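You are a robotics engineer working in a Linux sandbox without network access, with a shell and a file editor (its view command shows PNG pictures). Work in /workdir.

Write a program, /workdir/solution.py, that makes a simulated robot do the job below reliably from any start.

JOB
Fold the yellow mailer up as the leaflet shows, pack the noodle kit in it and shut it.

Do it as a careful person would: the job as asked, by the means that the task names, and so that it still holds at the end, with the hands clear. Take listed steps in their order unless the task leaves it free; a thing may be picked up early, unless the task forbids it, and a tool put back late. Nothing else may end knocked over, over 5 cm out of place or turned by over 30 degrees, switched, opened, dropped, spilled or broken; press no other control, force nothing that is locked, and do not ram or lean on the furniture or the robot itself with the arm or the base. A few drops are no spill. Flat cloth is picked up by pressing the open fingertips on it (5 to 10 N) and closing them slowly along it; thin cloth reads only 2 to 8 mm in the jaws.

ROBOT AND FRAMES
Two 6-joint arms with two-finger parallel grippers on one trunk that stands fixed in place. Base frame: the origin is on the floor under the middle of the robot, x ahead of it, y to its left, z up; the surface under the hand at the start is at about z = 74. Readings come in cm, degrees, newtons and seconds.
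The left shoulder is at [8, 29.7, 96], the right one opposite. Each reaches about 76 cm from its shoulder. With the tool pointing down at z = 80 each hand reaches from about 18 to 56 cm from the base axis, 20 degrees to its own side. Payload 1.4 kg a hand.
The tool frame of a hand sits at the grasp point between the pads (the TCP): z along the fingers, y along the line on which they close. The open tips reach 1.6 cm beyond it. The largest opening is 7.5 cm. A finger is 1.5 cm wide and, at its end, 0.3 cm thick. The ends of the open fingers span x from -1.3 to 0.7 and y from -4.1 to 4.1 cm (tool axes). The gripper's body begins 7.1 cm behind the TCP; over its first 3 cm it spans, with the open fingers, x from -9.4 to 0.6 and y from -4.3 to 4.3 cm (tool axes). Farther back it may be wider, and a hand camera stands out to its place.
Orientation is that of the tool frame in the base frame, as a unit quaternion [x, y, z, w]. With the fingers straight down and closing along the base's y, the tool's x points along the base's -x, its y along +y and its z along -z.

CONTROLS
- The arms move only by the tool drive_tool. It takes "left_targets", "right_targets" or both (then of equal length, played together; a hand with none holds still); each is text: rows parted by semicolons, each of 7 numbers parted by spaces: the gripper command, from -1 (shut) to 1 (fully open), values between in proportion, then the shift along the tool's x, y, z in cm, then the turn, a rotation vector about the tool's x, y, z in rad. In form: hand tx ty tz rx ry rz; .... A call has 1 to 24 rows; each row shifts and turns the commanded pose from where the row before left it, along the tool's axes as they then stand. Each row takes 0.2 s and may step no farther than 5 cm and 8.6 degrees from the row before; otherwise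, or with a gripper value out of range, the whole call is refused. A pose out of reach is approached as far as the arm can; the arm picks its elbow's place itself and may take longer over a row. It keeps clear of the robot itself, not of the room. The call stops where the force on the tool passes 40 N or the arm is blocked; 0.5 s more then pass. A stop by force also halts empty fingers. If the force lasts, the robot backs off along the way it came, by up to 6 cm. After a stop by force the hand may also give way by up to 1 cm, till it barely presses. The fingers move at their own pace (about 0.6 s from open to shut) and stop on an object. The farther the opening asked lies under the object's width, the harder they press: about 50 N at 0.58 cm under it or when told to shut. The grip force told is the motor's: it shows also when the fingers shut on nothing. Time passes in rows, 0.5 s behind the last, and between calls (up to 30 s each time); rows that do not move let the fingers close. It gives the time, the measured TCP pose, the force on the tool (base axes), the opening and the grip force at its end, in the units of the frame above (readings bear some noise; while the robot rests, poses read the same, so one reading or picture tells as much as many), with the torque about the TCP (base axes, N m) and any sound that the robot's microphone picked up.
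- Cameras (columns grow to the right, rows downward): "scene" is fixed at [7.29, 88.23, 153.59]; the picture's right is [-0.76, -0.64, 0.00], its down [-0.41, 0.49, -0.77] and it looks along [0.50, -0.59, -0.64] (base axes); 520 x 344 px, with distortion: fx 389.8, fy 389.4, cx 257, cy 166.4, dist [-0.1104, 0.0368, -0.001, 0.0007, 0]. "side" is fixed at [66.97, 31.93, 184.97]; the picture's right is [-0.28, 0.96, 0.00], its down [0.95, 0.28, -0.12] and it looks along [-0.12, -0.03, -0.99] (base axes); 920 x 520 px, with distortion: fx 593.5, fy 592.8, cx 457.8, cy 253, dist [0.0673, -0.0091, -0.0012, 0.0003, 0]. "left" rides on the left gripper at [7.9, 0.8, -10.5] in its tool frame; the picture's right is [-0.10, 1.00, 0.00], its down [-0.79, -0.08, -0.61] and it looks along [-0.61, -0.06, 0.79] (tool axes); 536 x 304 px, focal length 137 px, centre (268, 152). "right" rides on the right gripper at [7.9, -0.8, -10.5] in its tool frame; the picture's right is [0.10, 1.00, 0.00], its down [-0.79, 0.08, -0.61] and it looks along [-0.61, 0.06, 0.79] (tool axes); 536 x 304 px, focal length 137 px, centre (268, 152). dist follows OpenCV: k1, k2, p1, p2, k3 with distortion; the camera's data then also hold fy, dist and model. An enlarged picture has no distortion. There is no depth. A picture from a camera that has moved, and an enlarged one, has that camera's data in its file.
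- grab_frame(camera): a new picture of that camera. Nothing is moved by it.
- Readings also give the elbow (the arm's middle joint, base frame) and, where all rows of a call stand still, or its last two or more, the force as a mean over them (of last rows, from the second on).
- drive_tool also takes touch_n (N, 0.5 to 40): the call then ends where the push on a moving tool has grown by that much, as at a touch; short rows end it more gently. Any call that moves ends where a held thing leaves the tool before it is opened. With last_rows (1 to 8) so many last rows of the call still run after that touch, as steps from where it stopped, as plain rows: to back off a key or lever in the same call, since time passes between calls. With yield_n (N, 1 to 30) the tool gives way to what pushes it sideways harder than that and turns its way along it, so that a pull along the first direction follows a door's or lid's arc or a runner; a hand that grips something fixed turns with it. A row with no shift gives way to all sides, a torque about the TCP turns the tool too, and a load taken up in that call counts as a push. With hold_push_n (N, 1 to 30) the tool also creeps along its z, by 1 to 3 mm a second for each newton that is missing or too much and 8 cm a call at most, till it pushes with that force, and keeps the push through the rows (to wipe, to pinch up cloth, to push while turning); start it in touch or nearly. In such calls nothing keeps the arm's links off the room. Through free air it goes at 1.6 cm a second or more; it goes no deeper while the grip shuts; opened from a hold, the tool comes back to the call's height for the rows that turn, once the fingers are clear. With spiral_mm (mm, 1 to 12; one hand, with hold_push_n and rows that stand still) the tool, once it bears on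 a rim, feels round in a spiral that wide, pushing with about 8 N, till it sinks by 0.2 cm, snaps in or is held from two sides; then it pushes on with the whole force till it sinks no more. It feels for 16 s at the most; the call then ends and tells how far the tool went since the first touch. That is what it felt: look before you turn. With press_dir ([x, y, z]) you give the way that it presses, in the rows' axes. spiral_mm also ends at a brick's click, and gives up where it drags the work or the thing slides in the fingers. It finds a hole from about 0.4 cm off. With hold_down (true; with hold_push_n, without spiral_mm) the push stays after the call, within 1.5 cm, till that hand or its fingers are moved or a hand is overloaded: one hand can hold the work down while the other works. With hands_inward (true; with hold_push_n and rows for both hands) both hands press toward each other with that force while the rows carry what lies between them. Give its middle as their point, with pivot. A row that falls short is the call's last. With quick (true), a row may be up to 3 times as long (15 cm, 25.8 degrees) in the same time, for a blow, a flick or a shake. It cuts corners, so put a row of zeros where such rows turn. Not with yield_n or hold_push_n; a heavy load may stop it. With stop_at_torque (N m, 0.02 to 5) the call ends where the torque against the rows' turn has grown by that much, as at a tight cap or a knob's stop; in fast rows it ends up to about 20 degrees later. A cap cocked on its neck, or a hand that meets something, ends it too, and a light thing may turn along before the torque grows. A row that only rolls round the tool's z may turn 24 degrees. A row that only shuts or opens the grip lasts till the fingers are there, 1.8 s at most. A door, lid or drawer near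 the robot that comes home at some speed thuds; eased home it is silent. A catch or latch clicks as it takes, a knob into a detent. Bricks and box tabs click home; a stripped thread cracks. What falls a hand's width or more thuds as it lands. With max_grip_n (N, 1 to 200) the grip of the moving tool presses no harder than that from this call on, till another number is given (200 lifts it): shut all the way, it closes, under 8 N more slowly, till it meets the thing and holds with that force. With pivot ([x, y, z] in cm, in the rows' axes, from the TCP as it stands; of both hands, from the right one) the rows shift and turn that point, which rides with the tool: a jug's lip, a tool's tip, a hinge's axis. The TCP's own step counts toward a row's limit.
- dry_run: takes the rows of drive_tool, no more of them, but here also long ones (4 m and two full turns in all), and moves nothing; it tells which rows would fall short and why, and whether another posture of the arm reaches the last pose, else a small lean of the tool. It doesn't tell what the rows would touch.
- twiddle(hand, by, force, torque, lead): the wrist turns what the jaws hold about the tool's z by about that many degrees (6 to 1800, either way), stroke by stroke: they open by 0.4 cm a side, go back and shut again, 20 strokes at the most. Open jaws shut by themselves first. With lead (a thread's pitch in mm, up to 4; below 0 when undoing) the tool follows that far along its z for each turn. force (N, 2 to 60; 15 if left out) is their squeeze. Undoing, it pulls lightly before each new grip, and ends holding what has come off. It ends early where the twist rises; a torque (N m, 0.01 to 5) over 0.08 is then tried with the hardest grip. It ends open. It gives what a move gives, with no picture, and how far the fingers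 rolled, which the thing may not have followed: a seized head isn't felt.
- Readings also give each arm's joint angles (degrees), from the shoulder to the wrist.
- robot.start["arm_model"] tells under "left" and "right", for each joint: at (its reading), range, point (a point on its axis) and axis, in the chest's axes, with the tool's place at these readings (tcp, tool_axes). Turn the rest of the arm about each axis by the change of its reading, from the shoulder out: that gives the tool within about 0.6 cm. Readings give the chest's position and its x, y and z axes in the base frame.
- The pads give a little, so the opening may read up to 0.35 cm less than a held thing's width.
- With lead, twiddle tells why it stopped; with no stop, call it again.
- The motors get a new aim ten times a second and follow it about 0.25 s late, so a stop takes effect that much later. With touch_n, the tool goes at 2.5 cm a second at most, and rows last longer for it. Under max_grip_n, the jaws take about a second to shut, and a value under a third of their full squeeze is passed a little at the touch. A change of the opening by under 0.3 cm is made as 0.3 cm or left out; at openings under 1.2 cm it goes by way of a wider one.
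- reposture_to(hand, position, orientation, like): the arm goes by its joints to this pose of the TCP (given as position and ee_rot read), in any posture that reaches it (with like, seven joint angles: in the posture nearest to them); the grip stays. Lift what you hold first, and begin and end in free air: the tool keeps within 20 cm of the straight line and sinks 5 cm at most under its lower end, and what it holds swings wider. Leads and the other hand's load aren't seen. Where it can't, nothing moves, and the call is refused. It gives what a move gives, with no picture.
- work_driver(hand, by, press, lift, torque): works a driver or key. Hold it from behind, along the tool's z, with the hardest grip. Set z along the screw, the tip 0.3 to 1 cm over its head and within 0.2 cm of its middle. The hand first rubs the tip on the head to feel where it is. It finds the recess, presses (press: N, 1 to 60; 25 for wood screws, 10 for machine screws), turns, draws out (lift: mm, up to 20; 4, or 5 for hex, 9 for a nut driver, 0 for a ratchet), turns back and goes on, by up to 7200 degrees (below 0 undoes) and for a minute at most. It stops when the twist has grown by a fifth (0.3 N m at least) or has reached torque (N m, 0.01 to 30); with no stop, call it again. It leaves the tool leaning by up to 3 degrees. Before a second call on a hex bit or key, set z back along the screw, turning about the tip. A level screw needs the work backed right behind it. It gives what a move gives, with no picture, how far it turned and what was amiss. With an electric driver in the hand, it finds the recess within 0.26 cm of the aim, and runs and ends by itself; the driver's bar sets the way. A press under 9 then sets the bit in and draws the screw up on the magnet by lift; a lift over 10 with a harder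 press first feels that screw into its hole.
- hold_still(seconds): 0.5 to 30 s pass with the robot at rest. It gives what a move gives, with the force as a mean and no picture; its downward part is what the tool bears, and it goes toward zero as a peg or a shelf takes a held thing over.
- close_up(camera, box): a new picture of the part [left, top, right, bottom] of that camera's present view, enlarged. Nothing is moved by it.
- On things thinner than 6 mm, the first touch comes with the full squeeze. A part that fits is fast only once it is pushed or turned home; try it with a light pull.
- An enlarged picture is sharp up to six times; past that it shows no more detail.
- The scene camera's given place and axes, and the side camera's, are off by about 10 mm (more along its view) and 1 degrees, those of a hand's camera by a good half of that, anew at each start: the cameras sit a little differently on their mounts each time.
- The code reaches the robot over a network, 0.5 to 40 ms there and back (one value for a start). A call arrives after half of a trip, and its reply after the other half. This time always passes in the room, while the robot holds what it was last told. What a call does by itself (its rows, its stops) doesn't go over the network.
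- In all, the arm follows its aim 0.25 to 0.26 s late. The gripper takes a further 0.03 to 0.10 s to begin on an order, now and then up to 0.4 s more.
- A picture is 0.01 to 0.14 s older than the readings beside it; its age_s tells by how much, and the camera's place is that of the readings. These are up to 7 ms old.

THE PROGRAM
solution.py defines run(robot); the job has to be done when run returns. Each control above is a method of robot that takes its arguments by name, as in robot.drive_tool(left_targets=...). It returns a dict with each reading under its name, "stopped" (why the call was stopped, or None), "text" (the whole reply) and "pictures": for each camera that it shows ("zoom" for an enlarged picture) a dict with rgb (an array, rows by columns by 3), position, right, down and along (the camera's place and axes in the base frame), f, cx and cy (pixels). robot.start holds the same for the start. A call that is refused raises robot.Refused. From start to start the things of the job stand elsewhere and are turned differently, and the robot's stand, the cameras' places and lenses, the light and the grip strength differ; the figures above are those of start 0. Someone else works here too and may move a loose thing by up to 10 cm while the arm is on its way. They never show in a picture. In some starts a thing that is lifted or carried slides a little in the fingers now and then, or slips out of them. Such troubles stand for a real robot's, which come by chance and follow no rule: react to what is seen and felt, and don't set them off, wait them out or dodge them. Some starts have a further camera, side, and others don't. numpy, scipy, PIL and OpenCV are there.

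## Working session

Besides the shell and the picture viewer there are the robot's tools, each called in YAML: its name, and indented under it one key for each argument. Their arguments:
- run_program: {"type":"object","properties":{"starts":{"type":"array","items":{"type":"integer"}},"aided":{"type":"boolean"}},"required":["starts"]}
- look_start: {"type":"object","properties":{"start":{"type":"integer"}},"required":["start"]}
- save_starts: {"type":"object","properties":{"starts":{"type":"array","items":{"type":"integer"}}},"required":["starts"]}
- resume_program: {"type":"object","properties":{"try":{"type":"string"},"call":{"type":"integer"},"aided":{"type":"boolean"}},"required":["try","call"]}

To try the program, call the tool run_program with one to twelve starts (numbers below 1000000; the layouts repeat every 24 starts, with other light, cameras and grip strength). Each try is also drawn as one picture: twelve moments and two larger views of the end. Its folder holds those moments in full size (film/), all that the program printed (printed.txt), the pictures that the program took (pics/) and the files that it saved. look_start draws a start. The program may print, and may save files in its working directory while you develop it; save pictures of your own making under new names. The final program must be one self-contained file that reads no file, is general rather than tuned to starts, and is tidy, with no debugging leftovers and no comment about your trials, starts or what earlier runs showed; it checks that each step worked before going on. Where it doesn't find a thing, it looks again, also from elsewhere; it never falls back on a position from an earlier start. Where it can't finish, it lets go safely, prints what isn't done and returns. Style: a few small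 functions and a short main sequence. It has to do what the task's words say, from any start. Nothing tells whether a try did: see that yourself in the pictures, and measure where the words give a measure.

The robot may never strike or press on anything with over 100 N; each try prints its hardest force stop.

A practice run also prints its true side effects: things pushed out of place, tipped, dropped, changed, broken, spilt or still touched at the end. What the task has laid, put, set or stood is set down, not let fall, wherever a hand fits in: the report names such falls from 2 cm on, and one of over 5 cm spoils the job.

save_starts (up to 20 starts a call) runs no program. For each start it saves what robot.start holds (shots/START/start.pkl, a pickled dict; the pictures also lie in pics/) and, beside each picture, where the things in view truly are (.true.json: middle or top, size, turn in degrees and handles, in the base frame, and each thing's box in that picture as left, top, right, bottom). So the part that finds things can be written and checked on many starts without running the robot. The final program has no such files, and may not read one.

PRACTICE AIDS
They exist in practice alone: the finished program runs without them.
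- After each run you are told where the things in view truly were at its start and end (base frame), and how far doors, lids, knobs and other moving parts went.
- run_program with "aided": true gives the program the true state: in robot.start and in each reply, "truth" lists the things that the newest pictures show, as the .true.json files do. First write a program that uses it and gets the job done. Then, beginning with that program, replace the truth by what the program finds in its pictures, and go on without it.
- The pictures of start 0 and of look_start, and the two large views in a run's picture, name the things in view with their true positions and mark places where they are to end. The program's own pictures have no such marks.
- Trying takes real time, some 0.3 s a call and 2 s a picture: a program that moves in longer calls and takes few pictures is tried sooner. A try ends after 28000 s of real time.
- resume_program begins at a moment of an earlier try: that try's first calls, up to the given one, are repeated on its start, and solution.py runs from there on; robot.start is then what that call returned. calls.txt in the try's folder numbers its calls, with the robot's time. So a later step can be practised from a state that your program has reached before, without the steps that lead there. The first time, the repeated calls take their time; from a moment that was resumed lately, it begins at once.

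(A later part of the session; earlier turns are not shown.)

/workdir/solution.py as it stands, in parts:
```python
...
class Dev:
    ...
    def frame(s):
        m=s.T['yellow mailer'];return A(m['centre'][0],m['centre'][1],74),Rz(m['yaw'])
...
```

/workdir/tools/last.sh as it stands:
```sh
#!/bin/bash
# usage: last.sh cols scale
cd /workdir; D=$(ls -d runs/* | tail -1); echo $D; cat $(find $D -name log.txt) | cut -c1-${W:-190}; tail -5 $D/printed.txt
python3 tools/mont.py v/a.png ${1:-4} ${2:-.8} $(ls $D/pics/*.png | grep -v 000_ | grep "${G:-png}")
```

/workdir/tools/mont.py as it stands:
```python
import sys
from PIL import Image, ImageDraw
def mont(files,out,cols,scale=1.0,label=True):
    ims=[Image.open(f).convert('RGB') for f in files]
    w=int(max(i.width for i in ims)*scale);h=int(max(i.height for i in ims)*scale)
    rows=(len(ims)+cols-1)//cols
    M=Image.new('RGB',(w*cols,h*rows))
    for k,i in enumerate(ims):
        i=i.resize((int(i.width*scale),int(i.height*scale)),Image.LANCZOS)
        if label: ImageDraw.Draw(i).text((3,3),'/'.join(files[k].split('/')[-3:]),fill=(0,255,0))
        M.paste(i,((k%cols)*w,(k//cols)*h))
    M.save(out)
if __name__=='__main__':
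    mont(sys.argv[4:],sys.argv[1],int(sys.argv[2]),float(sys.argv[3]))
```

```bash
cd /workdir && tools/last.sh 6 .35
```

```text
runs/015_start10
#1 start M [37.1, 2.7, 74.1] -106.0 0 BW=0 FW=0 LBE=0 LFE=0 LIW=-0 LOW=0 LWT=-0 L=-0 RBE=19 RIW=-0 RLW=-0 ROW=0 RWT=-0
    3 under [19.0, 0.0] tip [15.46  9.22  0.8 ] F [ 0.34 -1.57  0.9 ] M [37.1, 2.7, 74.1] -106.0
    5 60 [59.6, 0.0] tip [12.41  9.2   3.92] F [ 0.98 -0.14  0.1 ] M [37.1, 2.8, 74.1] -106.0
    7 at 60 [64.1, 0.0] tip [12.    9.23  3.58] F [ 0.11  0.34 -0.4 ] M [37.1, 2.8, 74.1] -106.0
    9   free [47.2, 0.0] tip [13.68  9.26  2.22] F [-0.11 -0.34  0.5 ] M [37.1, 2.8, 74.1] -106.0
    11 at 75 [73.6, 0.0] tip [11.16  9.23  4.12] F [ 0.06 -0.92 -0.8 ] M [37.1, 2.8, 74.1] -106.0
    13   free [46.6, 0.0] tip [13.76  9.28  2.25] F [-0.23 -1.    0.5 ] M [37.1, 2.8, 74.1] -106.0
    15 at 90 [91.1, 0.0] tip [9.94 9.37 4.42] F [ 1.53 -2.06  0.2 ] M [37.1, 2.8, 74.1] -106.0
    17   free [47.0, 0.0] tip [13.71  9.45  2.21] F [ 0.21 -0.36  0.6 ] M [37.1, 2.8, 74.1] -106.0
    19 at 105 [107.8, 0.0] tip [8.68 9.3  4.38] F [ 1.75 -1.37  0.4 ] M [37.1, 2.8, 74.1] -106.0
    21   free [53.4, 0.0] tip [13.73  9.37  2.19] F [0.26 0.18 1.1 ] M [37.1, 2.8, 74.1] -106.0
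    23 at 120 [123.7, 0.0] tip [7.54 9.32 3.96] F [ 1.13 -1.03 -0.1 ] M [37.1, 2.8, 74.1] -106.0
    25   free [61.9, 0.0] tip [12.83  9.26  3.16] F [-0.93  0.36 -1.5 ] M [37.1, 2.8, 74.1] -106.0
    27 at 135 [140.8, 0.0] tip [6.71 9.15 3.1 ] F [ 0.67 -1.26  0.3 ] M [37.1, 2.8, 74.1] -106.0
    29   free [71.6, 0.0] tip [11.99  9.39  3.64] F [-0.82  0.7  -1.2 ] M [37.1, 2.8, 74.1] -106.0
    31 at 150 [156.2, 0.0] tip [5.94 9.14 2.3 ] F [ 2.42 -1.91  0.8 ] M [37.1, 2.8, 74.1] -106.0
    33   free [80.5, 0.0] tip [10.88  9.18  4.15] F [-0.95  1.5  -1.9 ] M [37.1, 2.8, 74.1] -106.0
    35 at 165 [172.0, 0.0] tip [5.54 9.1  1.25] F [ 2.78 -1.7   2.7 ] M [37.1, 2.8, 74.1] -106.0
    37   free [95.1, 0.0] tip [9.8  9.36 4.24] F [-1.22  0.27 -1.7 ] M [37.1, 2.8, 74.1] -106.0
    39   30s [94.2, 0.0] tip [9.8  9.41 4.34] F [-0.26  0.55 -0.3 ] M [37.0, 2.8, 74.1] -106.0
```

```bash
mkdir -p /workdir/src && cd /workdir && cat > src/motion.py <<'E'
import cv2
import numpy as np
from scipy.optimize import least_squares
from scipy.spatial.transform import Rotation

HANDS = ('left', 'right')
UP = np.array([0., 0., 1.])
TABLE_Z = 74.


class Trouble(Exception):
    """A step that could not be done."""


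def vec(*values):
    return np.array(values, float)


def unit(v):
    return v / np.linalg.norm(v)


def sin(degrees):
    return np.sin(np.radians(degrees))


def cos(degrees):
    return np.cos(np.radians(degrees))


def wrap(degrees):
    return (degrees + 180) % 360 - 180


def rotation(radians):
    return cv2.Rodrigues(np.asarray(radians, float))[0]


def turn(axis, degrees):
    return rotation(np.radians(degrees) * unit(np.asarray(axis, float)))


def turn_between(first, second):
    """The rotation vector from one orientation to another, in the axes of the first."""
    return Rotation.from_matrix(first.T @ second).as_rotvec()


def other(hand):
    return HANDS[hand == 'left']


def tool_axes(camera_side, lean=(0, 0, 0)):
    """A tool that points down, then leans so that the wrist goes the way of lean, by its length in degrees."""
    x = unit(vec(camera_side[0], camera_side[1], 0))
    return rotation(np.radians(np.cross(UP, lean))) @ np.stack([x, np.cross(-UP, x), -UP], 1)


# ---- The arm: a pose is (place of the fingertips' end, orientation) ----

SHOULDER = {'left': vec(6, 30, 96), 'right': vec(6, -30, 96)}
UPPER_ARM, FOREARM, ELBOW_BEND, WRIST = 26.4, 25.23, np.radians(13.75), 7.39
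WRIST_TO_TIP, TCP_TO_TIP = vec(4.38, 0, 18.25), vec(0, 0, 1.6)
JOINT_LOW = np.radians([-140, -88, 22, -88, -88, -118])
JOINT_HIGH = np.radians([140, 118, 175, 88, 88, 118])
JOINT_STIFFNESS = vec(22000, 22000, 22000, 1750, 1400, 800)


def forward(hand, q):
    """The pose at these joint angles, and how the fingertips move with each joint."""
    swing = rotation(q[0] * UP)
    shoulder = SHOULDER[hand] + 2 * swing[:, 0]
    elbow = shoulder + UPPER_ARM * swing @ vec(np.sin(q[1]), 0, np.cos(q[1]))
    fore = q[1] + q[2] - ELBOW_BEND
    pitch_joint = elbow + FOREARM * swing @ vec(np.sin(fore), 0, np.cos(fore))
    pitched = swing @ rotation([0, q[1:4].sum(), 0])
    wrist = pitch_joint + WRIST * pitched[:, 2]
    axes = pitched @ rotation([q[4], 0, 0]) @ rotation([0, 0, q[5]])
    tip = wrist + axes @ WRIST_TO_TIP
    points = np.array([SHOULDER[hand], shoulder, elbow, pitch_joint, wrist, wrist])
    hinges = np.array([UP] + 3 * [swing[:, 1]] + [pitched[:, 0], axes[:, 2]])
    return (tip, axes), np.cross(hinges, tip - points)


def joints(hand, pose):
    """The joint angles of a pose; beyond the arm's length the elbow comes out below its range."""
    wrist = pose[0] - pose[1] @ WRIST_TO_TIP - SHOULDER[hand]
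    swing = np.arctan2(wrist[1], wrist[0])
    axes = rotation(-swing * UP) @ pose[1]
    pitch = np.arctan2(axes[0, 2], axes[2, 2]) % (2 * np.pi)
    out = np.hypot(*wrist[:2]) - 2 - WRIST * np.sin(pitch)
    up = wrist[2] - WRIST * np.cos(pitch)
    bend = np.arccos(np.clip((out ** 2 + up ** 2 - UPPER_ARM ** 2 - FOREARM ** 2) / (2 * UPPER_ARM * FOREARM), -1, 1))
    lift = np.arctan2(out, up) - np.arctan2(FOREARM * np.sin(bend), UPPER_ARM + FOREARM * np.cos(bend))
    elbow = bend + ELBOW_BEND
    return vec(swing, lift, elbow, pitch - lift - elbow,
               np.arcsin(np.clip(-axes[1, 2], -1, 1)), np.arctan2(axes[1, 0], axes[1, 1]))


def slack(hand, pose):
    """Degrees by which the pose keeps off the nearest joint limit."""
    q = joints(hand, pose)
    return np.degrees(min((q - JOINT_LOW).min(), (JOINT_HIGH - q).min()))


def loaded(hand, pose, force):
    """The aim with which the soft arm stands at a pose while it exerts a force there."""
    q = joints(hand, pose)
    return forward(hand, q + forward(hand, q)[1] @ force / JOINT_STIFFNESS)[0]


def blend(first, second, share):
    return (first[0] + share * (second[0] - first[0]),
            first[1] @ rotation(share * turn_between(first[1], second[1])))


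def row_text(grip, first, second):
    shift = first[1].T @ (second[0] - second[1] @ TCP_TO_TIP - first[0]) + TCP_TO_TIP
    return ' '.join('%.5f' % v for v in (grip, *shift, *turn_between(first[1], second[1])))


class Arms:
    """Both arms, driven to absolute poses."""

    def __init__(self, robot):
        self.robot, self.reply = robot, robot.start
        self.aim = {hand: self.pose(hand) for hand in HANDS}
        self.grip = {hand: 1. if self.width(hand) > 4 else -1. for hand in HANDS}

    def call(self, control, **arguments):
        reply = getattr(self.robot, control)(**arguments)
        if 'left_position' in reply:
            self.reply = reply
        return reply

    def pose(self, hand):
        axes = Rotation.from_quat(self.reply[hand + '_ee_rot']).as_matrix()
        return self.reply[hand + '_position'] + axes @ TCP_TO_TIP, axes

    def force(self, hand):
        return vec(*self.reply[hand + '_ft_force'])

    def width(self, hand):
        return self.reply[hand + '_gripper_width']

    def move(self, paths, step=3., **options):
        """Drives each hand through its poses, leg by leg together. Tells whether all rows ran in full."""
        rows = {hand: [self.aim[hand]] for hand in paths}
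        for leg in range(max(map(len, paths.values()))):
            ends = {hand: (rows[hand][-1], path[min(leg, len(path) - 1)]) for hand, path in paths.items()}
            count = int(np.ceil(max(max(np.linalg.norm(b[0] - a[0]) / step, 1,
                                        np.linalg.norm(turn_between(a[1], b[1])) / .12) for a, b in ends.values())))
            for hand, (a, b) in ends.items():
                rows[hand] += [blend(a, b, (k + 1) / count) for k in range(count)]
        total = len(rows[hand]) - 1
        for first in range(0, total, 24):
            last = min(total, first + 24)
            targets = {hand + '_targets': ';'.join(row_text(self.grip[hand], *rows[hand][k:k + 2])
                                                   for k in range(first, last)) for hand in paths}
            reply = self.call('drive_tool', **targets, **options)
            if reply['stopped'] or 'out of reach' in reply['text']:
                self.aim.update({hand: self.pose(hand) for hand in paths})
                return False
            self.aim.update({hand: rows[hand][last] for hand in paths})
        return True

    def route(self, hand, pose, height):
        """Poses that lead up to a height, across by the joints, and down to a pose."""
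        ends = [(vec(*tip[:2], max(tip[2], TABLE_Z + height)), axes) for tip, axes in (self.aim[hand], pose)]
        first, last = (np.clip(joints(hand, end), JOINT_LOW, JOINT_HIGH) for end in ends)
        across = [forward(hand, first + share * (last - first))[0] for share in np.linspace(0, 1, 5)]
        return across + [pose]

    def travel(self, poses, height=10.):
        return self.move({hand: self.route(hand, pose, height) for hand, pose in poses.items()}, step=4.)

    def feel_down(self, poses):
        """Lowers hands from about a centimetre above a surface until they touch it. Gives the poses of touch."""
        self.move({hand: [pose] for hand, pose in poses.items()}, step=1.5)
        free = {hand: self.force(hand) for hand in poses}
        touch = {}
        for depth in np.arange(.3, 3.1, .3):
            self.move({hand: [(tip - depth * UP, axes)] for hand, (tip, axes) in poses.items() if hand not in touch})
            for hand in set(poses) - set(touch):
                if (self.force(hand) - free[hand])[2] > 3.5:
                    touch[hand] = (vec(*poses[hand][0][:2], self.pose(hand)[0][2]), poses[hand][1])
            if len(touch) == len(poses):
                return touch
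        raise Trouble('there was nothing to touch under the hand')
E
cat > src/dev.py <<'E'
np.set_printoptions(precision=2,suppress=True,linewidth=200)
import pickle
_LOG=open('log.txt','w')
def print(*a):
    _LOG.write(' '.join(str(x) for x in a)+'\n');_LOG.flush()
TRUTH={};NCALL=[0]
_call=Arms.call
def _note(r):
    for t in r.get('truth',[]) or []: TRUTH[t['name'].replace('yellow mailer ','')]=t
def _dcall(self,control,**k):
    r=_call(self,control,**k);NCALL[0]+=1;_note(r)
    extra=[l for l in r['text'].split('\n') if not l.startswith(('stops so','stopped in','time','left_','right_','chest','left joints','right joints'))]
    if control not in('grab_frame','close_up') and (extra or r['stopped']): print('  !#%d'%NCALL[0],r['stopped'] or '',*extra)
    return r
Arms.call=_dcall
def true_frame():
    m=TRUTH['yellow mailer'];return Frame(m['centre'][0],m['centre'][1],m['yaw'])
def angles(arms,tag='',cam='side',hands=()):
    r=arms.call('grab_frame',camera=cam);m=TRUTH['yellow mailer']
    ab=lambda n:''.join(w[0] for w in n.replace('yellow mailer ','').split()).upper()
    print(f'#{NCALL[0]} {tag}: M',m['centre'],m['yaw'],m['tilt'],' '.join(f"{ab(t['name'])}={t['now']:.0f}" for t in sorted(r['truth'],key=lambda t:t['name']) if 'now' in t and abs(t['now'])>1.5))
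    for h in hands: show(arms,h)
    return true_frame()
def show(arms,h,tag=''):
    f=true_frame();p=arms.pose(h)[0]
    print('     ',tag,h[0],'tip',f.local(p),'aim',f.local(arms.aim[h][0]),'F',f.axes.T@arms.force(h),'w',arms.width(h))
E
cat > src/frame.py <<'E'


class Frame:
    """Where a thing lies on the table. The mailer's x runs along its base and its y toward the lid."""

    def __init__(self, x, y, yaw):
        self.place, self.yaw, self.axes = vec(x, y, TABLE_Z), yaw, turn(UP, yaw)
        self.x, self.y = self.axes[:, 0], self.axes[:, 1]

    def at(self, x, y, z=0.):
        return self.place + self.axes @ vec(x, y, z)

    def local(self, point):
        return (point - self.place) @ self.axes

    def toward(self, goal, share):
        return Frame(*(self.place + share * (goal.place - self.place))[:2], self.yaw + share * wrap(goal.yaw - self.yaw))
E
cat > mk.sh <<'E'
#!/bin/bash
cd /workdir; cat src/motion.py src/frame.py $(ls src/steps.py 2>/dev/null) src/dev.py exp.py > solution.py; python3 -m py_compile solution.py
E
cat > exp.py <<'E'
def reaching(hand,tip):
    away=tip-SHOULDER[hand];away[2]=0
    for lean in range(0,61,5):
        pose=(tip,tool_axes((-1,0),-lean*unit(away)))
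        if slack(hand,pose)>10: return lean
    return 90
def drag(arms,f0,f1,pts,N=8):
    way=[f0.toward(f1,s) for s in np.linspace(0,1,7)]
    lean={h:max(reaching(h,f.at(*p)) for f in way) for h,p in pts.items()}
    print('lean',lean)
    def pose(h,f,z):
        tip=f.at(*pts[h],z);away=tip-SHOULDER[h];away[2]=0
        return tip,tool_axes((-1,0),-lean[h]*unit(away))
    for h in pts: arms.grip[h]=-1
    arms.travel({h:pose(h,f0,2) for h in pts})
    t=arms.feel_down({h:pose(h,f0,1) for h in pts})
    z={h:t[h][0][2]-TABLE_Z for h in pts};print('z',z)
    arms.move({h:[loaded(h,pose(h,f0,z[h]),-N*UP)] for h in pts});angles(arms,'pressed',hands=pts)
    def force(h):
        d=f1.at(*pts[h])-f0.at(*pts[h]);return -N*UP+.4*N*d/max(3,np.linalg.norm(d))
    arms.move({h:[loaded(h,pose(h,f,z[h]),force(h)) for f in way] for h in pts},step=1.5);angles(arms,'dragged',hands=pts)
    arms.move({h:[pose(h,f1,z[h]+.5),pose(h,f1,4)] for h in pts},step=1.5)
    return angles(arms,'want %s %s'%(f1.place,f1.yaw))
def run(robot):
    arms=Arms(robot);f=angles(arms,'start')
    f=drag(arms,f,Frame(41,3,-65),dict(left=(-14,3),right=(9,0)))
    f=drag(arms,f,Frame(41,2,-25),dict(left=(-5,14),right=(3,-9)))
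    f=drag(arms,f,Frame(41,0,0),dict(left=(0,16),right=(0,-9)))
    f=drag(arms,f,Frame(41,0,0),dict(left=(0,16),right=(0,-9)))
E
./mk.sh
```

```text
(no output)
```

run_program:
  starts: [10]
  aided: true

```text
start 10: the program ran to its end; ended at 49 s after 52 calls; force stops 0; side effects: none; picture: runs/016_start10/film.png
truly, at the start (base frame, cm): yellow mailer middle [37.1, 2.7, 74.1], turned -106.0 degrees; noodle kit middle [67.0, -23.2, 75.9], turned 130.0 degrees; yellow mailer inside top [37.5, 2.6, 74.2], turned -106.0 degrees; yellow mailer right inner wall middle [31.6, -16.9, 74.1], turned to 0.0 degrees (shut 90.0, open 0.0); yellow mailer right wall top middle [32.5, -13.7, 74.1], turned to 0.0 degrees (shut 90.0, open 0.0); yellow mailer right back ear middle [42.7, -12.7, 74.1], turned to 0.0 degrees (shut 90.0, open 0.0); yellow mailer right outer wall middle [33.4, -10.5, 74.1], turned to 0.0 degrees (shut 90.0, open 0.0); yellow mailer left front ear middle [31.5, 18.1, 74.1], turned to -0.0 degrees (shut 90.0, open 0.0); yellow mailer front wall middle [27.8, 5.3, 74.1], turned to 0.0 degrees (shut 90.0, open 0.0); yellow mailer left outer wall middle [40.8, 15.9, 74.1], turned to 0.0 degrees (shut 90.0, open 0.0); yellow mailer left wall top middle [41.7, 19.1, 74.1], turned to 0.0 degrees (shut 90.0, open 0.0); yellow mailer right lid wing middle [52.6, -14.3, 74.1], turned to 0.0 degrees (shut 90.0, open 0.0); yellow mailer left inner wall middle [42.6, 22.3, 74.1], turned to 0.0 degrees (shut 90.0, open 0.0); yellow mailer right front ear middle [24.3, -7.5, 74.1], turned to -0.0 degrees (shut 90.0, open 0.0); yellow mailer left back ear middle [49.9, 12.9, 74.1], turned to 0.0 degrees (shut 90.0, open 0.0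); yellow mailer back wall middle [46.4, 0.1, 74.1], turned to -0.0 degrees (shut 90.0, open 0.0)
truly, at the end (base frame, cm): yellow mailer middle [39.8, 0.1, 74.1], turned -10.0 degrees; noodle kit middle [67.0, -23.2, 75.9], turned 130.0 degrees; yellow mailer inside top [39.9, 0.5, 74.2], turned -10.0 degrees; yellow mailer front wall middle [38.1, -9.4, 74.1], turned to -0.0 degrees (shut 90.0, open 0.0); yellow mailer lid middle [43.3, 19.1, 74.1], turned to 0.0 degrees (shut 90.0, open 0.0); yellow mailer back wall middle [41.6, 9.7, 74.1], turned to -0.0 degrees (shut 90.0, open 0.0); yellow mailer right front ear middle [51.2, -11.7, 74.1], turned to 0.2 degrees (shut 90.0, open 0.0); yellow mailer left lid wing middle [31.4, 21.5, 74.1], turned to 0.4 degrees (shut 90.0, open 0.0); yellow mailer tuck flap middle [45.0, 28.2, 74.1], turned to 0.4 degrees (shut 90.0, open 0.0); yellow mailer left back ear middle [28.5, 11.9, 74.1], turned to 0.3 degrees (shut 90.0, open 0.0); yellow mailer right lid wing middle [55.2, 17.2, 74.1], turned to 0.5 degrees (shut 90.0, open 0.0); yellow mailer right outer wall middle [53.3, -2.3, 74.1], turned to -0.0 degrees (shut 90.0, open 0.0); yellow mailer left front ear middle [25.0, -6.9, 74.1], turned to 0.1 degrees (shut 90.0, open 0.0); yellow mailer right back ear middle [54.6, 7.1, 74.1], turned to 0.3 degrees (shut 90.0, open 0.0); yellow mailer right wall top middle [56.6, -2.9, 74.1], turned to -0.0 degrees (shut 90.0, open 0.0); yellow mailer left outer wall middle [26.4, 2.6, 74.1], turned to -0.0 degrees (shut 90.0, open 0.0)
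truly, parts that move: yellow mailer right inner wall turns from 90 (shut) to 0 (open) degrees: 0 at the start, 0 to 0 on the way, 0 at the end; yellow mailer right wall top turns from 90 (shut) to 0 (open) degrees: 0 at the start, 0 to 0 on the way, -0 at the end; yellow mailer right back ear turns from 90 (shut) to 0 (open) degrees: 0 at the start, 0 to 0.3 on the way, 0.3 at the end; yellow mailer right outer wall turns from 90 (shut) to 0 (open) degrees: 0 at the start, 0 to 0.1 on the way, -0 at the end; yellow mailer left front ear turns from 90 (shut) to 0 (open) degrees: -0 at the start, -0 to 0.1 on the way, 0.1 at the end; yellow mailer front wall turns from 90 (shut) to 0 (open) degrees: 0 at the start, 0 to 0.1 on the way, -0 at the end; yellow mailer left outer wall turns from 90 (shut) to 0 (open) degrees: 0 at the start, -0.1 to 0.1 on the way, -0 at the end; yellow mailer left wall top turns from 90 (shut) to 0 (open) degrees: 0 at the start, 0 to 0.8 on the way, 0.6 at the end
```

```bash
cd /workdir && tools/last.sh 4 .45
```

```text
runs/016_start10
#1 start: M [37.1, 2.7, 74.1] -106.0 0 
lean {'left': 0, 'right': 0}
z {'left': np.float64(0.08000319998400585), 'right': np.float64(0.13004159941760918)}
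#9 pressed: M [37.1, 2.7, 74.1] -106.0 0 
       l tip [-13.99   3.08  -0.03] aim [-14.15   2.93  -0.66] F [ 0.93  3.28 12.7 ] w 0.0
       r tip [ 8.99 -0.02  0.08] aim [ 9.26  0.14 -0.52] F [-2.27  1.74 12.5 ] w 0.0
#11 dragged: M [38.2, 2.5, 74.1] -84.0 0 
       l tip [-14.01   2.08  -0.01] aim [-15.17  -0.23  -0.43] F [ 2.24  6.   14.5 ] w 0.0
       r tip [ 8.74  4.5  -0.01] aim [ 8.48  7.1  -0.77] F [ 1.39 -5.88  7.5 ] w 0.0
#13 want [41.  3. 74.] -65: M [38.1, 2.6, 74.1] -83.0 0 
lean {'left': 5, 'right': 0}
z {'left': np.float64(0.2449686209735802), 'right': np.float64(0.1400287996255969)}
#22 pressed: M [38.1, 2.6, 74.1] -83.0 0 
       l tip [-5.2  13.89  0.15] aim [-5.38 13.71 -0.81] F [ 1.43  2.65 13.5 ] w 0.0
       r tip [ 3.13 -8.95  0.11] aim [ 3.36 -8.93 -0.5 ] F [ 0.09  0.69 11.7 ] w 0.0
#24 dragged: M [40.6, 1.5, 74.1] -40.0 0 
       l tip [-6.97 12.76  0.14] aim [-10.33  12.71  -0.48] F [ 6.45  1.49 15.  ] w 0.0
       r tip [ 4.56 -7.63  0.03] aim [ 6.5  -7.09 -0.64] F [-4.76 -0.86  6.3 ] w 0.0
#26 want [41.  2. 74.] -25: M [40.6, 1.5, 74.1] -39.0 0 
lean {'left': 0, 'right': 0}
z {'left': np.float64(0.08005119918081505), 'right': np.float64(0.09004159879363272)}
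#35 pressed: M [40.6, 1.5, 74.1] -39.0 0 
       l tip [-0.03 15.91 -0.06] aim [-0.16 16.09 -0.91] F [-1.14 -0.66 10.4 ] w 0.0
       r tip [ 0.01 -8.98  0.05] aim [ 0.23 -9.19 -0.57] F [ 1.19  2.51 12.9 ] w 0.0
#37 dragged: M [40.2, -0.1, 74.1] -16.0 0 
       l tip [-2.01 15.55 -0.07] aim [-5.21 15.83 -0.54] F [ 7.11  0.58 15.4 ] w 0.0
       r tip [ 2.17 -8.97 -0.04] aim [ 4.47 -8.67 -0.69] F [-4.59  1.49  7.3 ] w 0.0
#39 want [41.  0. 74.] 0: M [39.8, 0.0, 74.1] -16.0 0 
lean {'left': 0, 'right': 0}
z {'left': np.float64(0.01001599985599455), 'right': np.float64(0.07001599990400109)}
#48 pressed: M [39.8, 0.0, 74.1] -16.0 0 
       l tip [-0.03 15.8  -0.05] aim [-0.07 16.15 -0.74] F [ 1.5  -0.51 12.7 ] w 0.0
       r tip [-0.02 -8.93  0.01] aim [ 0.11 -9.23 -0.59] F [ 1.36  2.16 13.3 ] w 0.0
#50 dragged: M [40.1, 0.0, 74.1] -11.0 0 
       l tip [-0.67 15.56 -0.12] aim [-3.69 16.12 -0.61] F [ 7.31 -0.41 17.3 ] w 0.0
       r tip [ 1.38 -9.11  0.01] aim [ 3.98 -8.56 -0.66] F [-5.76 -1.83  6.7 ] w 0.0
#52 want [41.  0. 74.] 0: M [39.8, 0.1, 74.1] -10.0 0 
```

```bash
cd /workdir && cat > exp.py <<'E'
def hold(arms,hand,tip,axes,N=15):
    arms.grip[hand]=-1
    arms.travel({hand:(tip+2*UP,axes)})
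    t=arms.feel_down({hand:(tip+UP,axes)})[hand]
    arms.move({hand:[loaded(hand,t,-N*UP)]},step=1)
    return t
def pry(arms,hand,edge,inward,r,side=(-1,0),upto=50,pre=2.):
    axes=tool_axes(side,8*inward);arms.grip[hand]=-1
    out=edge-1.6*inward
    arms.travel({hand:(out+2*UP,axes)})
    z=arms.feel_down({hand:(out+UP,axes)})[hand][0][2]-TABLE_Z
    arms.move({hand:[(out+z*UP,axes),(edge+pre*inward+(z-.05)*UP,axes)]},step=.7);show(arms,hand,'pre')
    arms.move({hand:[(edge+(pre+r*(1-cos(a)))*inward+(z+r*sin(a))*UP,axes) for a in range(5,upto+1,5)]});angles(arms,'pried',hands=[hand])
    arms.move({hand:[(edge-2*inward+(r*sin(upto)-1)*UP,axes)]})
    return z
def run(robot):
    arms=Arms(robot);f=angles(arms,'start')
    ax=lambda lean:tool_axes(-f.x,lean*f.y)
    t=hold(arms,'right',f.at(0,-3),ax(-45));f=angles(arms,'held',hands=['right'])
    for k in range(3):
        z=pry(arms,'left',f.at(0,31.5),-f.y,5.55,side=-f.x);f=angles(arms,'free')
        if TRUTH['tuck flap']['now']>10: break
    def chain(s,b,l): return f.at(0,6.6+min(s,6.2)*cos(b)+max(0,s-6.2)*cos(b+l),z+min(s,6.2)*sin(b)+max(0,s-6.2)*sin(b+l))
    arms.move({'left':[(f.at(0,33,2),ax(50)),(f.at(0,33,z+.6),ax(50)),(f.at(0,29.5,z+.6),ax(50))]});angles(arms,'under',hands=['left'])
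    for s,b,l,lean in((22,10,7,60),(18,22,15,68),(12,35,15,70),(6,50,0,70),(4.5,70,0,70),(4.5,90,0,65),(4.5,105,0,50),(4.5,120,0,35),(4.5,135,0,20)):
        arms.move({'left':[(chain(s,b,l),ax(lean))]},step=1.5);angles(arms,'s%s b%s'%(s,b),hands=['left'])
        if b in(22,50,90,135): arms.call('grab_frame',camera='scene')
    arms.move({'right':[(t[0]+.5*UP,t[1]),(t[0]-12*t[1][:,2]-6*f.y,t[1]),(f.at(0,-30,16),ax(-20))]});angles(arms,'holder away',hands=['left'])
    for b,lean in((150,10),(165,0),(175,0),(182,0)):
        arms.move({'left':[(chain(4.5,b,0),ax(lean))]},step=1.5);angles(arms,'b%s'%b,hands=['left'])
    arms.call('grab_frame',camera='scene')
    arms.move({'left':[(chain(4.5,b,0),ax(min(65,155-b))) for b in range(155,60,-15)]+[(f.at(0,20,8),ax(60))]},step=1.5);angles(arms,'free',hands=['left'])
    arms.call('grab_frame',camera='scene')
E
./mk.sh
```

```text
(no output)
```

resume_program:
  try: "runs/016_start10"
  call: 52
  aided: true

```text
start 10: the program ran to its end; ended at 124 s after 86 calls; force stops 0; side effects: none; picture: runs/017_start10/film.png
truly, at the start (base frame, cm): yellow mailer middle [37.1, 2.7, 74.1], turned -106.0 degrees; noodle kit middle [67.0, -23.2, 75.9], turned 130.0 degrees; yellow mailer inside top [37.5, 2.6, 74.2], turned -106.0 degrees; yellow mailer right inner wall middle [31.6, -16.9, 74.1], turned to 0.0 degrees (shut 90.0, open 0.0); yellow mailer right wall top middle [32.5, -13.7, 74.1], turned to 0.0 degrees (shut 90.0, open 0.0); yellow mailer right back ear middle [42.7, -12.7, 74.1], turned to 0.0 degrees (shut 90.0, open 0.0); yellow mailer right outer wall middle [33.4, -10.5, 74.1], turned to 0.0 degrees (shut 90.0, open 0.0); yellow mailer left front ear middle [31.5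, 18.1, 74.1], turned to -0.0 degrees (shut 90.0, open 0.0); yellow mailer front wall middle [27.8, 5.3, 74.1], turned to 0.0 degrees (shut 90.0, open 0.0); yellow mailer left outer wall middle [40.8, 15.9, 74.1], turned to 0.0 degrees (shut 90.0, open 0.0); yellow mailer left wall top middle [41.7, 19.1, 74.1], turned to 0.0 degrees (shut 90.0, open 0.0); yellow mailer right lid wing middle [52.6, -14.3, 74.1], turned to 0.0 degrees (shut 90.0, open 0.0); yellow mailer left inner wall middle [42.6, 22.3, 74.1], turned to 0.0 degrees (shut 90.0, open 0.0); yellow mailer right front ear middle [24.3, -7.5, 74.1], turned to -0.0 degrees (shut 90.0, open 0.0); yellow mailer left back ear middle [49.9, 12.9, 74.1], turned to 0.0 degrees (shut 90.0, open 0.0); yellow mailer back wall middle [46.4, 0.1, 74.1], turned to -0.0 degrees (shut 90.0, open 0.0)
truly, at the end (base frame, cm): yellow mailer middle [39.9, 0.2, 74.1], turned -10.0 degrees; noodle kit middle [67.0, -23.2, 75.9], turned 130.0 degrees; yellow mailer inside top [39.9, 0.5, 74.2], turned -10.0 degrees; yellow mailer lid middle [43.2, 19.1, 74.1], turned to -0.0 degrees (shut 90.0, open 0.0); yellow mailer tuck flap middle [44.9, 28.3, 74.1], turned to 0.7 degrees (shut 90.0, open 0.0); yellow mailer back wall middle [41.6, 9.7, 74.1], turned to 0.0 degrees (shut 90.0, open 0.0); yellow mailer right lid wing middle [55.2, 17.3, 74.1], turned to 0.4 degrees (shut 90.0, open 0.0); yellow mailer left lid wing middle [31.4, 21.5, 74.1], turned to 0.4 degrees (shut 90.0, open 0.0); yellow mailer right back ear middle [54.6, 7.2, 74.1], turned to 0.2 degrees (shut 90.0, open 0.0); yellow mailer left back ear middle [28.4, 11.9, 74.1], turned to 0.3 degrees (shut 90.0, open 0.0); yellow mailer right outer wall middle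 [53.3, -2.3, 74.1], turned to 0.0 degrees (shut 90.0, open 0.0); yellow mailer front wall middle [38.2, -9.4, 74.1], turned to 0.1 degrees (shut 90.0, open 0.0); yellow mailer left outer wall middle [26.4, 2.6, 74.1], turned to 0.0 degrees (shut 90.0, open 0.0); yellow mailer right wall top middle [56.6, -2.8, 74.1], turned to -0.0 degrees (shut 90.0, open 0.0); yellow mailer left wall top middle [23.1, 3.1, 74.1], turned to 0.4 degrees (shut 90.0, open 0.0); yellow mailer right front ear middle [51.3, -11.6, 74.1], turned to 0.2 degrees (shut 90.0, open 0.0)
truly, parts that move: yellow mailer right inner wall turns from 90 (shut) to 0 (open) degrees: 0 at the start, 0 to 0 on the way, 0 at the end; yellow mailer right wall top turns from 90 (shut) to 0 (open) degrees: 0 at the start, 0 to 0 on the way, -0 at the end; yellow mailer right back ear turns from 90 (shut) to 0 (open) degrees: 0 at the start, 0 to 0.3 on the way, 0.2 at the end; yellow mailer right outer wall turns from 90 (shut) to 0 (open) degrees: 0 at the start, 0 to 0.1 on the way, 0 at the end; yellow mailer left front ear turns from 90 (shut) to 0 (open) degrees: -0 at the start, -0 to 0.1 on the way, 0.1 at the end; yellow mailer front wall turns from 90 (shut) to 0 (open) degrees: 0 at the start, 0 to 0.1 on the way, 0.1 at the end; yellow mailer left outer wall turns from 90 (shut) to 0 (open) degrees: 0 at the start, -0.1 to 0.1 on the way, 0 at the end; yellow mailer left wall top turns from 90 (shut) to 0 (open) degrees: 0 at the start, 0 to 0.8 on the way, 0.4 at the end
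```

```bash
cd /workdir && G=scene tools/last.sh 3 1
```

```text
runs/017_start10
#1 start: M [39.8, 0.1, 74.1] -10.0 0 
#9 held: M [39.9, 0.6, 74.1] -10.0 0 
       r tip [-0.06 -3.59  0.54] aim [-0.53 -6.04 -2.4 ] F [-0.12  2.42 13.8 ] w 0.0
      pre l tip [ 0.04 31.19 -0.15] aim [-0.02 29.6  -0.28] F [0.61 5.18 0.4 ] w 0.0
#20 pried: M [39.9, 0.3, 74.1] -10.0 0 L=10 TF=9
       l tip [-0.01 30.34  4.46] aim [-0.05 27.81  4.02] F [-0.48  9.05  0.7 ] w 0.0
#22 free: M [39.9, 0.3, 74.1] -10.0 0 
      pre l tip [ 0.02 31.12 -0.12] aim [-0.   29.5  -0.34] F [ 0.98  5.96 -0.4 ] w 0.0
#33 pried: M [39.9, 0.2, 74.1] -10.0 0 L=10 TF=12
       l tip [ 0.01 30.3   4.41] aim [-0.02 27.62  3.96] F [ 0.55  8.42 -0.1 ] w 0.0
#35 free: M [39.9, 0.2, 74.1] -10.0 0 
      pre l tip [-0.12 31.14  0.1 ] aim [-0.   29.5  -0.24] F [0.81 5.22 0.6 ] w 0.0
#45 pried: M [39.9, 0.2, 74.1] -10.0 0 L=10 TF=12
       l tip [-0.11 30.2   4.56] aim [-0.   27.52  4.06] F [0.73 8.56 1.5 ] w 0.0
#47 free: M [39.9, 0.2, 74.1] -10.0 0 
#49 under: M [39.9, 0.2, 74.1] -10.0 0 
       l tip [-0.24 29.69  0.23] aim [-0.   29.5   0.41] F [ 1.69  0.2  -0.3 ] w 0.0
  !#50  left hand out of reach, approached as far as the arm can: row 4 (row 4: joint 4 at its end (1 is at the shoulder); short by 0.5 cm and 1.0 degrees)
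#51 s22 b10: M [39.9, 0.2, 74.1] -10.0 0 
       l tip [ 0.82 28.19  3.72] aim [ 0.82 28.19  3.72] F [-1.21 -0.62  0.1 ] w 0.0
  !#52  left hand out of reach, approached as far as the arm can: row 2 (row 2: joint 4 at its end (1 is at the shoulder); short by 0.7 cm and 2.0 degrees)
#53 s18 b22: M [39.9, 0.2, 74.1] -10.0 0 
       l tip [ 0.22 26.37  5.24] aim [ 0.22 26.37  5.24] F [-1.48 -1.38 -0.3 ] w 0.0
#56 s12 b35: M [39.9, 0.2, 74.1] -10.0 0 
       l tip [-0.54 15.16  9.06] aim [ 0.   15.41  7.81] F [-1.99 -1.37  1.3 ] w 0.0
#58 s6 b50: M [39.9, 0.2, 74.1] -10.0 0 
       l tip [-0.73 10.17  5.8 ] aim [ 0.   10.46  4.4 ] F [ 2.05  0.46 -0.5 ] w 0.0
#61 s4.5 b70: M [39.9, 0.2, 74.1] -10.0 0 
       l tip [-0.82  7.95  5.4 ] aim [-0.    8.14  4.04] F [ 1.01  0.58 -0.3 ] w 0.0
#63 s4.5 b90: M [39.9, 0.2, 74.1] -10.0 0 
       l tip [-0.82  6.28  5.7 ] aim [-0.    6.6   4.31] F [-0.66 -1.44 -0.3 ] w 0.0
#66 s4.5 b105: M [39.9, 0.2, 74.1] -10.0 0 
       l tip [-0.68  5.06  5.71] aim [-0.    5.44  4.15] F [-0.38  0.44 -0.4 ] w 0.0
#68 s4.5 b120: M [39.9, 0.2, 74.1] -10.0 0 
       l tip [-0.61  4.01  5.13] aim [-0.    4.35  3.7 ] F [ 1.29 -0.99 -0.6 ] w 0.0
#70 s4.5 b135: M [39.9, 0.2, 74.1] -10.0 0 
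       l tip [-0.57  3.09  4.73] aim [-0.    3.42  2.99] F [-2.4   0.39 -0.6 ] w 0.0
#73 holder away: M [39.9, 0.2, 74.1] -10.0 0 
       l tip [-0.54  3.07  4.74] aim [-0.    3.42  2.99] F [-1.47  0.86  0.5 ] w 0.0
#75 b150: M [39.9, 0.2, 74.1] -10.0 0 
       l tip [-0.64  2.17  3.81] aim [-0.    2.7   2.06] F [-2.08  0.85  0.3 ] w 0.0
#77 b165: M [39.9, 0.2, 74.1] -10.0 0 
       l tip [-0.76  1.69  2.83] aim [-0.    2.25  0.97] F [-2.43  1.1   0.  ] w 0.0
#79 b175: M [39.9, 0.2, 74.1] -10.0 0 
       l tip [-0.85  1.55  2.14] aim [0.   2.12 0.2 ] F [0.67 0.22 0.8 ] w 0.0
#81 b182: M [39.9, 0.2, 74.1] -10.0 0 
       l tip [-0.91  1.6   1.52] aim [-0.    2.1  -0.35] F [0.44 0.38 0.3 ] w 0.0
#85 free: M [39.9, 0.2, 74.1] -10.0 0 
       l tip [-0.24 19.75  9.28] aim [ 0. 20.  8.] F [-1.3  -1.25  0.  ] w 0.0
```

View /workdir/v/a.png

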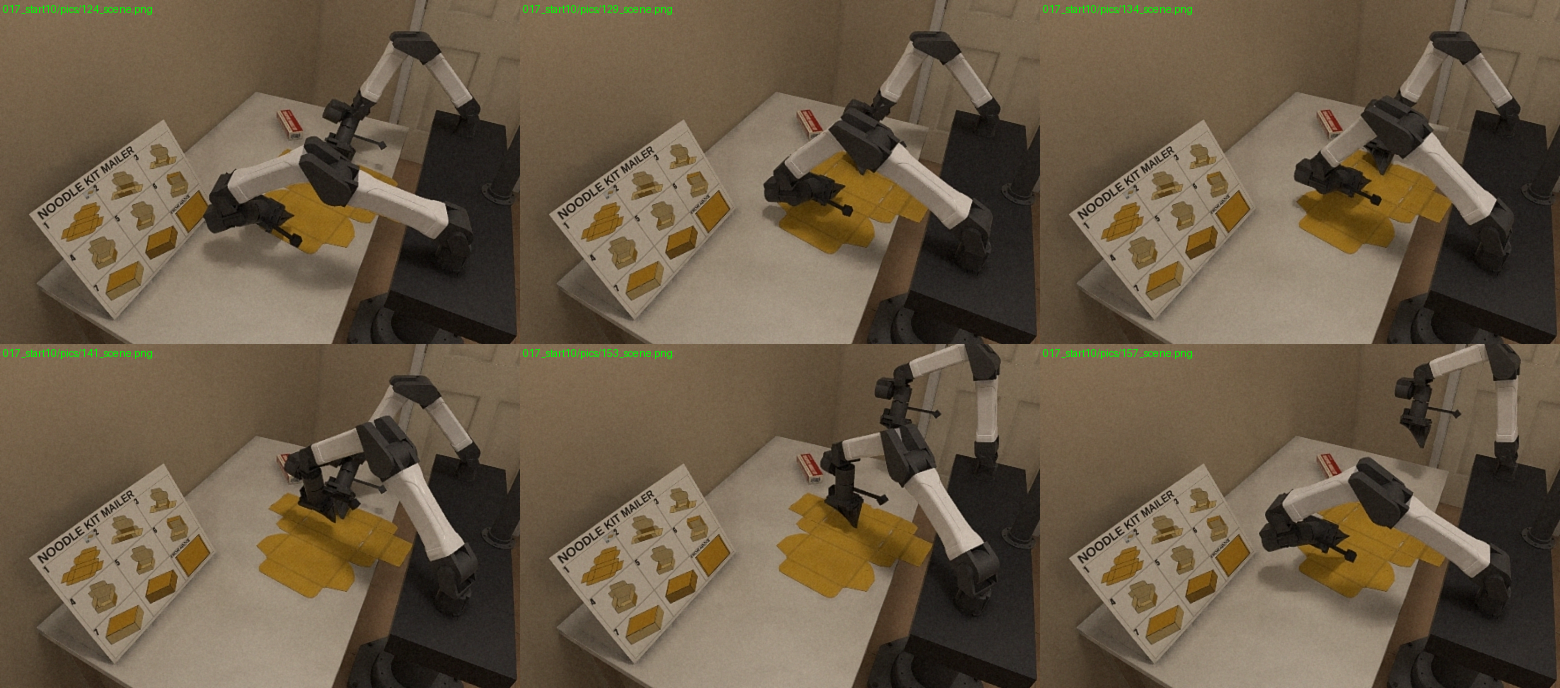

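```bash
cd /workdir && cat >> src/dev.py <<'E'
_move=Arms.move
def _dmove(self,paths,*a,**k):
    for h,p in paths.items():
        s=[slack(h,x) for x in p];i=int(np.argmin(s))
        if s[i]<4: print('  !slack',h,i,round(s[i]),np.degrees(joints(h,p[i])).round())
    return _move(self,paths,*a,**k)
Arms.move=_dmove
E
python3 - <<'E'
import re
s=open('/workdir/exp.py').read()
s=s.replace("""    t=hold(arms,'right',f.at(0,-3),ax(-45));f=angles(arms,'held',hands=['right'])
""","""    lx=lambda lean:turn(UP,lean*.4)@ax(lean)
    t=hold(arms,'right',f.at(0,17),tool_axes(-f.x,-38*f.y-15*f.x));f=angles(arms,'held',hands=['right'])
""").replace("side=-f.x);","side=-f.x,upto=55,pre=1.6);")
s=s.replace("    def chain","    t=hold(arms,'right',f.at(0,-3),ax(-45));f=angles(arms,'held',hands=['right'])\n    def chain")
i=s.index('    def chain');s=s[:i]+s[i:].replace('ax(50)','lx(50)').replace('ax(lean)','lx(lean)').replace('ax(min','lx(min').replace('ax(60)','lx(60)')
open('/workdir/exp.py','w').write(s)
E
./mk.sh; cat > t.py <<'E'
exec(open('src/motion.py').read());exec(open('src/frame.py').read())
for yaw in(-10,0,10):
  f=Frame(40,0,yaw);ax=lambda lean:tool_axes(-f.x,lean*f.y);lx=lambda lean:turn(UP,lean*.4)@ax(lean)
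  print([np.degrees(joints('left',(f.at(0,y,z),lx(l)))).round() for y,z,l in((33,1,50),(27,6,68),(10,4,70),(2,0,0))],np.degrees(joints('right',(f.at(0,17),tool_axes(-f.x,-38*f.y-15*f.x)))).round())
E
python3 t.py
```

```text
[array([22., 64., 73., 57., 48., 19.]), array([20., 54., 94., 40., 68.,  8.]), array([ -4.,  49., 128., -42.,  61., -50.]), array([-37.,  60.,  66.,  54.,  -0., -27.])] [46. 59. 81. -0. -8. 59.]
[array([ 28.,  50., 102.,  37.,  49.,  12.]), array([ 25.,  42., 121.,  12.,  68.,  -6.]), array([ -5.,  49., 141., -66.,  52., -63.]), array([-36.,  58.,  69.,  52.,  -0., -36.])] [ 46.  58.  83.   0. -14.  51.]
[array([ 34.,  40., 126.,  19.,  50.,   6.]), array([ 29.,  33., 144., -16.,  67., -20.]), array([ -9.,  51., 151., -86.,  40., -72.]), array([-36.,  56.,  73.,  51.,  -0., -46.])] [ 47.  57.  85.   2. -20.  44.]
```

resume_program:
  try: "runs/016_start10"
  call: 52
  aided: true

```text
start 10: the program crashed; ended at 59 s after 13 calls; force stops 0; side effects: none; picture: runs/018_start10/film.png
truly, at the start (base frame, cm): yellow mailer middle [37.1, 2.7, 74.1], turned -106.0 degrees; noodle kit middle [67.0, -23.2, 75.9], turned 130.0 degrees; yellow mailer inside top [37.5, 2.6, 74.2], turned -106.0 degrees; yellow mailer right inner wall middle [31.6, -16.9, 74.1], turned to 0.0 degrees (shut 90.0, open 0.0); yellow mailer right wall top middle [32.5, -13.7, 74.1], turned to 0.0 degrees (shut 90.0, open 0.0); yellow mailer right back ear middle [42.7, -12.7, 74.1], turned to 0.0 degrees (shut 90.0, open 0.0); yellow mailer right outer wall middle [33.4, -10.5, 74.1], turned to 0.0 degrees (shut 90.0, open 0.0); yellow mailer left front ear middle [31.5, 18.1, 74.1], turned to -0.0 degrees (shut 90.0, open 0.0);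 yellow mailer front wall middle [27.8, 5.3, 74.1], turned to 0.0 degrees (shut 90.0, open 0.0); yellow mailer left outer wall middle [40.8, 15.9, 74.1], turned to 0.0 degrees (shut 90.0, open 0.0); yellow mailer left wall top middle [41.7, 19.1, 74.1], turned to 0.0 degrees (shut 90.0, open 0.0); yellow mailer right lid wing middle [52.6, -14.3, 74.1], turned to 0.0 degrees (shut 90.0, open 0.0); yellow mailer left inner wall middle [42.6, 22.3, 74.1], turned to 0.0 degrees (shut 90.0, open 0.0); yellow mailer right front ear middle [24.3, -7.5, 74.1], turned to -0.0 degrees (shut 90.0, open 0.0); yellow mailer left back ear middle [49.9, 12.9, 74.1], turned to 0.0 degrees (shut 90.0, open 0.0); yellow mailer back wall middle [46.4, 0.1, 74.1], turned to -0.0 degrees (shut 90.0, open 0.0)
truly, at the end (base frame, cm): yellow mailer middle [39.8, 0.1, 74.1], turned -10.0 degrees; noodle kit middle [67.0, -23.2, 75.9], turned 130.0 degrees; yellow mailer inside top [39.9, 0.5, 74.2], turned -10.0 degrees; yellow mailer lid middle [43.3, 19.1, 74.1], turned to 0.0 degrees (shut 90.0, open 0.0); yellow mailer back wall middle [41.6, 9.7, 74.1], turned to -0.0 degrees (shut 90.0, open 0.0); yellow mailer left lid wing middle [31.4, 21.5, 74.1], turned to 0.4 degrees (shut 90.0, open 0.0); yellow mailer tuck flap middle [45.0, 28.2, 74.1], turned to 0.4 degrees (shut 90.0, open 0.0); yellow mailer left back ear middle [28.5, 11.9, 74.1], turned to 0.3 degrees (shut 90.0, open 0.0); yellow mailer right back ear middle [54.6, 7.1, 74.1], turned to 0.3 degrees (shut 90.0, open 0.0); yellow mailer right lid wing middle [55.2, 17.2, 74.1], turned to 0.5 degrees (shut 90.0, open 0.0); yellow mailer right outer wall middle [53.3, -2.3, 74.1], turned to -0.0 degrees (shut 90.0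, open 0.0); yellow mailer left outer wall middle [26.4, 2.6, 74.1], turned to -0.0 degrees (shut 90.0, open 0.0); yellow mailer right wall top middle [56.6, -2.9, 74.1], turned to -0.0 degrees (shut 90.0, open 0.0); yellow mailer front wall middle [38.1, -9.4, 74.1], turned to -0.0 degrees (shut 90.0, open 0.0); yellow mailer left wall top middle [23.1, 3.2, 74.1], turned to 0.4 degrees (shut 90.0, open 0.0); yellow mailer right inner wall middle [59.8, -3.5, 74.1], turned to 0.0 degrees (shut 90.0, open 0.0)
truly, parts that move: yellow mailer right inner wall turns from 90 (shut) to 0 (open) degrees: 0 at the start, 0 to 0 on the way, 0 at the end; yellow mailer right wall top turns from 90 (shut) to 0 (open) degrees: 0 at the start, 0 to 0 on the way, -0 at the end; yellow mailer right back ear turns from 90 (shut) to 0 (open) degrees: 0 at the start, 0 to 0.3 on the way, 0.3 at the end; yellow mailer right outer wall turns from 90 (shut) to 0 (open) degrees: 0 at the start, 0 to 0 on the way, -0 at the end; yellow mailer left front ear turns from 90 (shut) to 0 (open) degrees: -0 at the start, -0 to 0.1 on the way, 0.1 at the end; yellow mailer front wall turns from 90 (shut) to 0 (open) degrees: 0 at the start, 0 to 0 on the way, -0 at the end; yellow mailer left outer wall turns from 90 (shut) to 0 (open) degrees: 0 at the start, 0 to 0 on the way, -0 at the end; yellow mailer left wall top turns from 90 (shut) to 0 (open) degrees: 0 at the start, 0 to 0.4 on the way, 0.4 at the end
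Traceback (most recent call last):
  File "solution.py", line 258, in run
    t=hold(arms,'right',f.at(0,17),tool_axes(-f.x,-38*f.y-15*f.x));f=angles(arms,'held',hands=['right'])
  File "solution.py", line 242, in hold
    t=arms.feel_down({hand:(tip+UP,axes)})[hand]
      ~~~~~~~~~~~~~~^^^^^^^^^^^^^^^^^^^^^^
  File "solution.py", line 188, in feel_down
    raise Trouble('there was nothing to touch under the hand')
<run_path>.Trouble: there was nothing to touch under the hand
```

```bash
cd /workdir && G=scene tools/last.sh 3 1
```

```text
runs/018_start10
#1 start: M [39.8, 0.1, 74.1] -10.0 0 
  !#2  right hand out of reach, approached as far as the arm can: row 9 (row 9: the arm would meet the other arm; short by 0.9 cm and 2.0 degrees)
  !#3  right hand out of reach, approached as far as the arm can: row 1 (row 1: the arm would meet the other arm; short by 1.1 cm and 1.0 degrees)
  !#4  right hand out of reach, approached as far as the arm can: row 1 (row 1: the arm would meet the other arm; short by 2.5 cm and 2.0 degrees)
  !#5  right hand out of reach, approached as far as the arm can: row 1 (row 1: the arm would meet the other arm; short by 2.3 cm and 2.0 degrees)
  !#6  right hand out of reach, approached as far as the arm can: row 1 (row 1: the arm would meet the other arm; short by 2.6 cm and 2.0 degrees)
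  !#7  right hand out of reach, approached as far as the arm can: row 1 (row 1: the arm would meet the other arm; short by 2.6 cm and 2.0 degrees)
  !#8  right hand out of reach, approached as far as the arm can: row 1 (row 1: the arm would meet the other arm; short by 2.7 cm and 2.0 degrees)
  !#9  right hand out of reach, approached as far as the arm can: row 1 (row 1: the arm would meet the other arm; short by 2.7 cm and 2.0 degrees)
  !#10  right hand out of reach, approached as far as the arm can: row 1 (row 1: the arm would meet the other arm; short by 2.6 cm and 2.0 degrees)
  !#11  right hand out of reach, approached as far as the arm can: row 1 (row 1: the arm would meet the other arm; short by 2.8 cm and 2.0 degrees)
  !#12  right hand out of reach, approached as far as the arm can: row 1 (row 1: the arm would meet the other arm; short by 2.8 cm and 2.0 degrees)
  !#13  right hand out of reach, approached as far as the arm can: row 1 (row 1: the arm would meet the other arm; short by 3.0 cm and 2.0 degrees)
    t=arms.feel_down({hand:(tip+UP,axes)})[hand]
      ~~~~~~~~~~~~~~^^^^^^^^^^^^^^^^^^^^^^
  File "solution.py", line 188, in feel_down
    raise Trouble('there was nothing to touch under the hand')
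<run_path>.Trouble: there was nothing to touch under the hand
Traceback (most recent call last):
  File "/workdir/tools/mont.py", line 14, in <module>
    mont(sys.argv[4:],sys.argv[1],int(sys.argv[2]),float(sys.argv[3]))
    ~~~~^^^^^^^^^^^^^^^^^^^^^^^^^^^^^^^^^^^^^^^^^^^^^^^^^^^^^^^^^^^^^^
  File "/workdir/tools/mont.py", line 5, in mont
    w=int(max(i.width for i in ims)*scale);h=int(max(i.height for i in ims)*scale)
          ~~~^^^^^^^^^^^^^^^^^^^^^^
ValueError: max() iterable argument is empty
```

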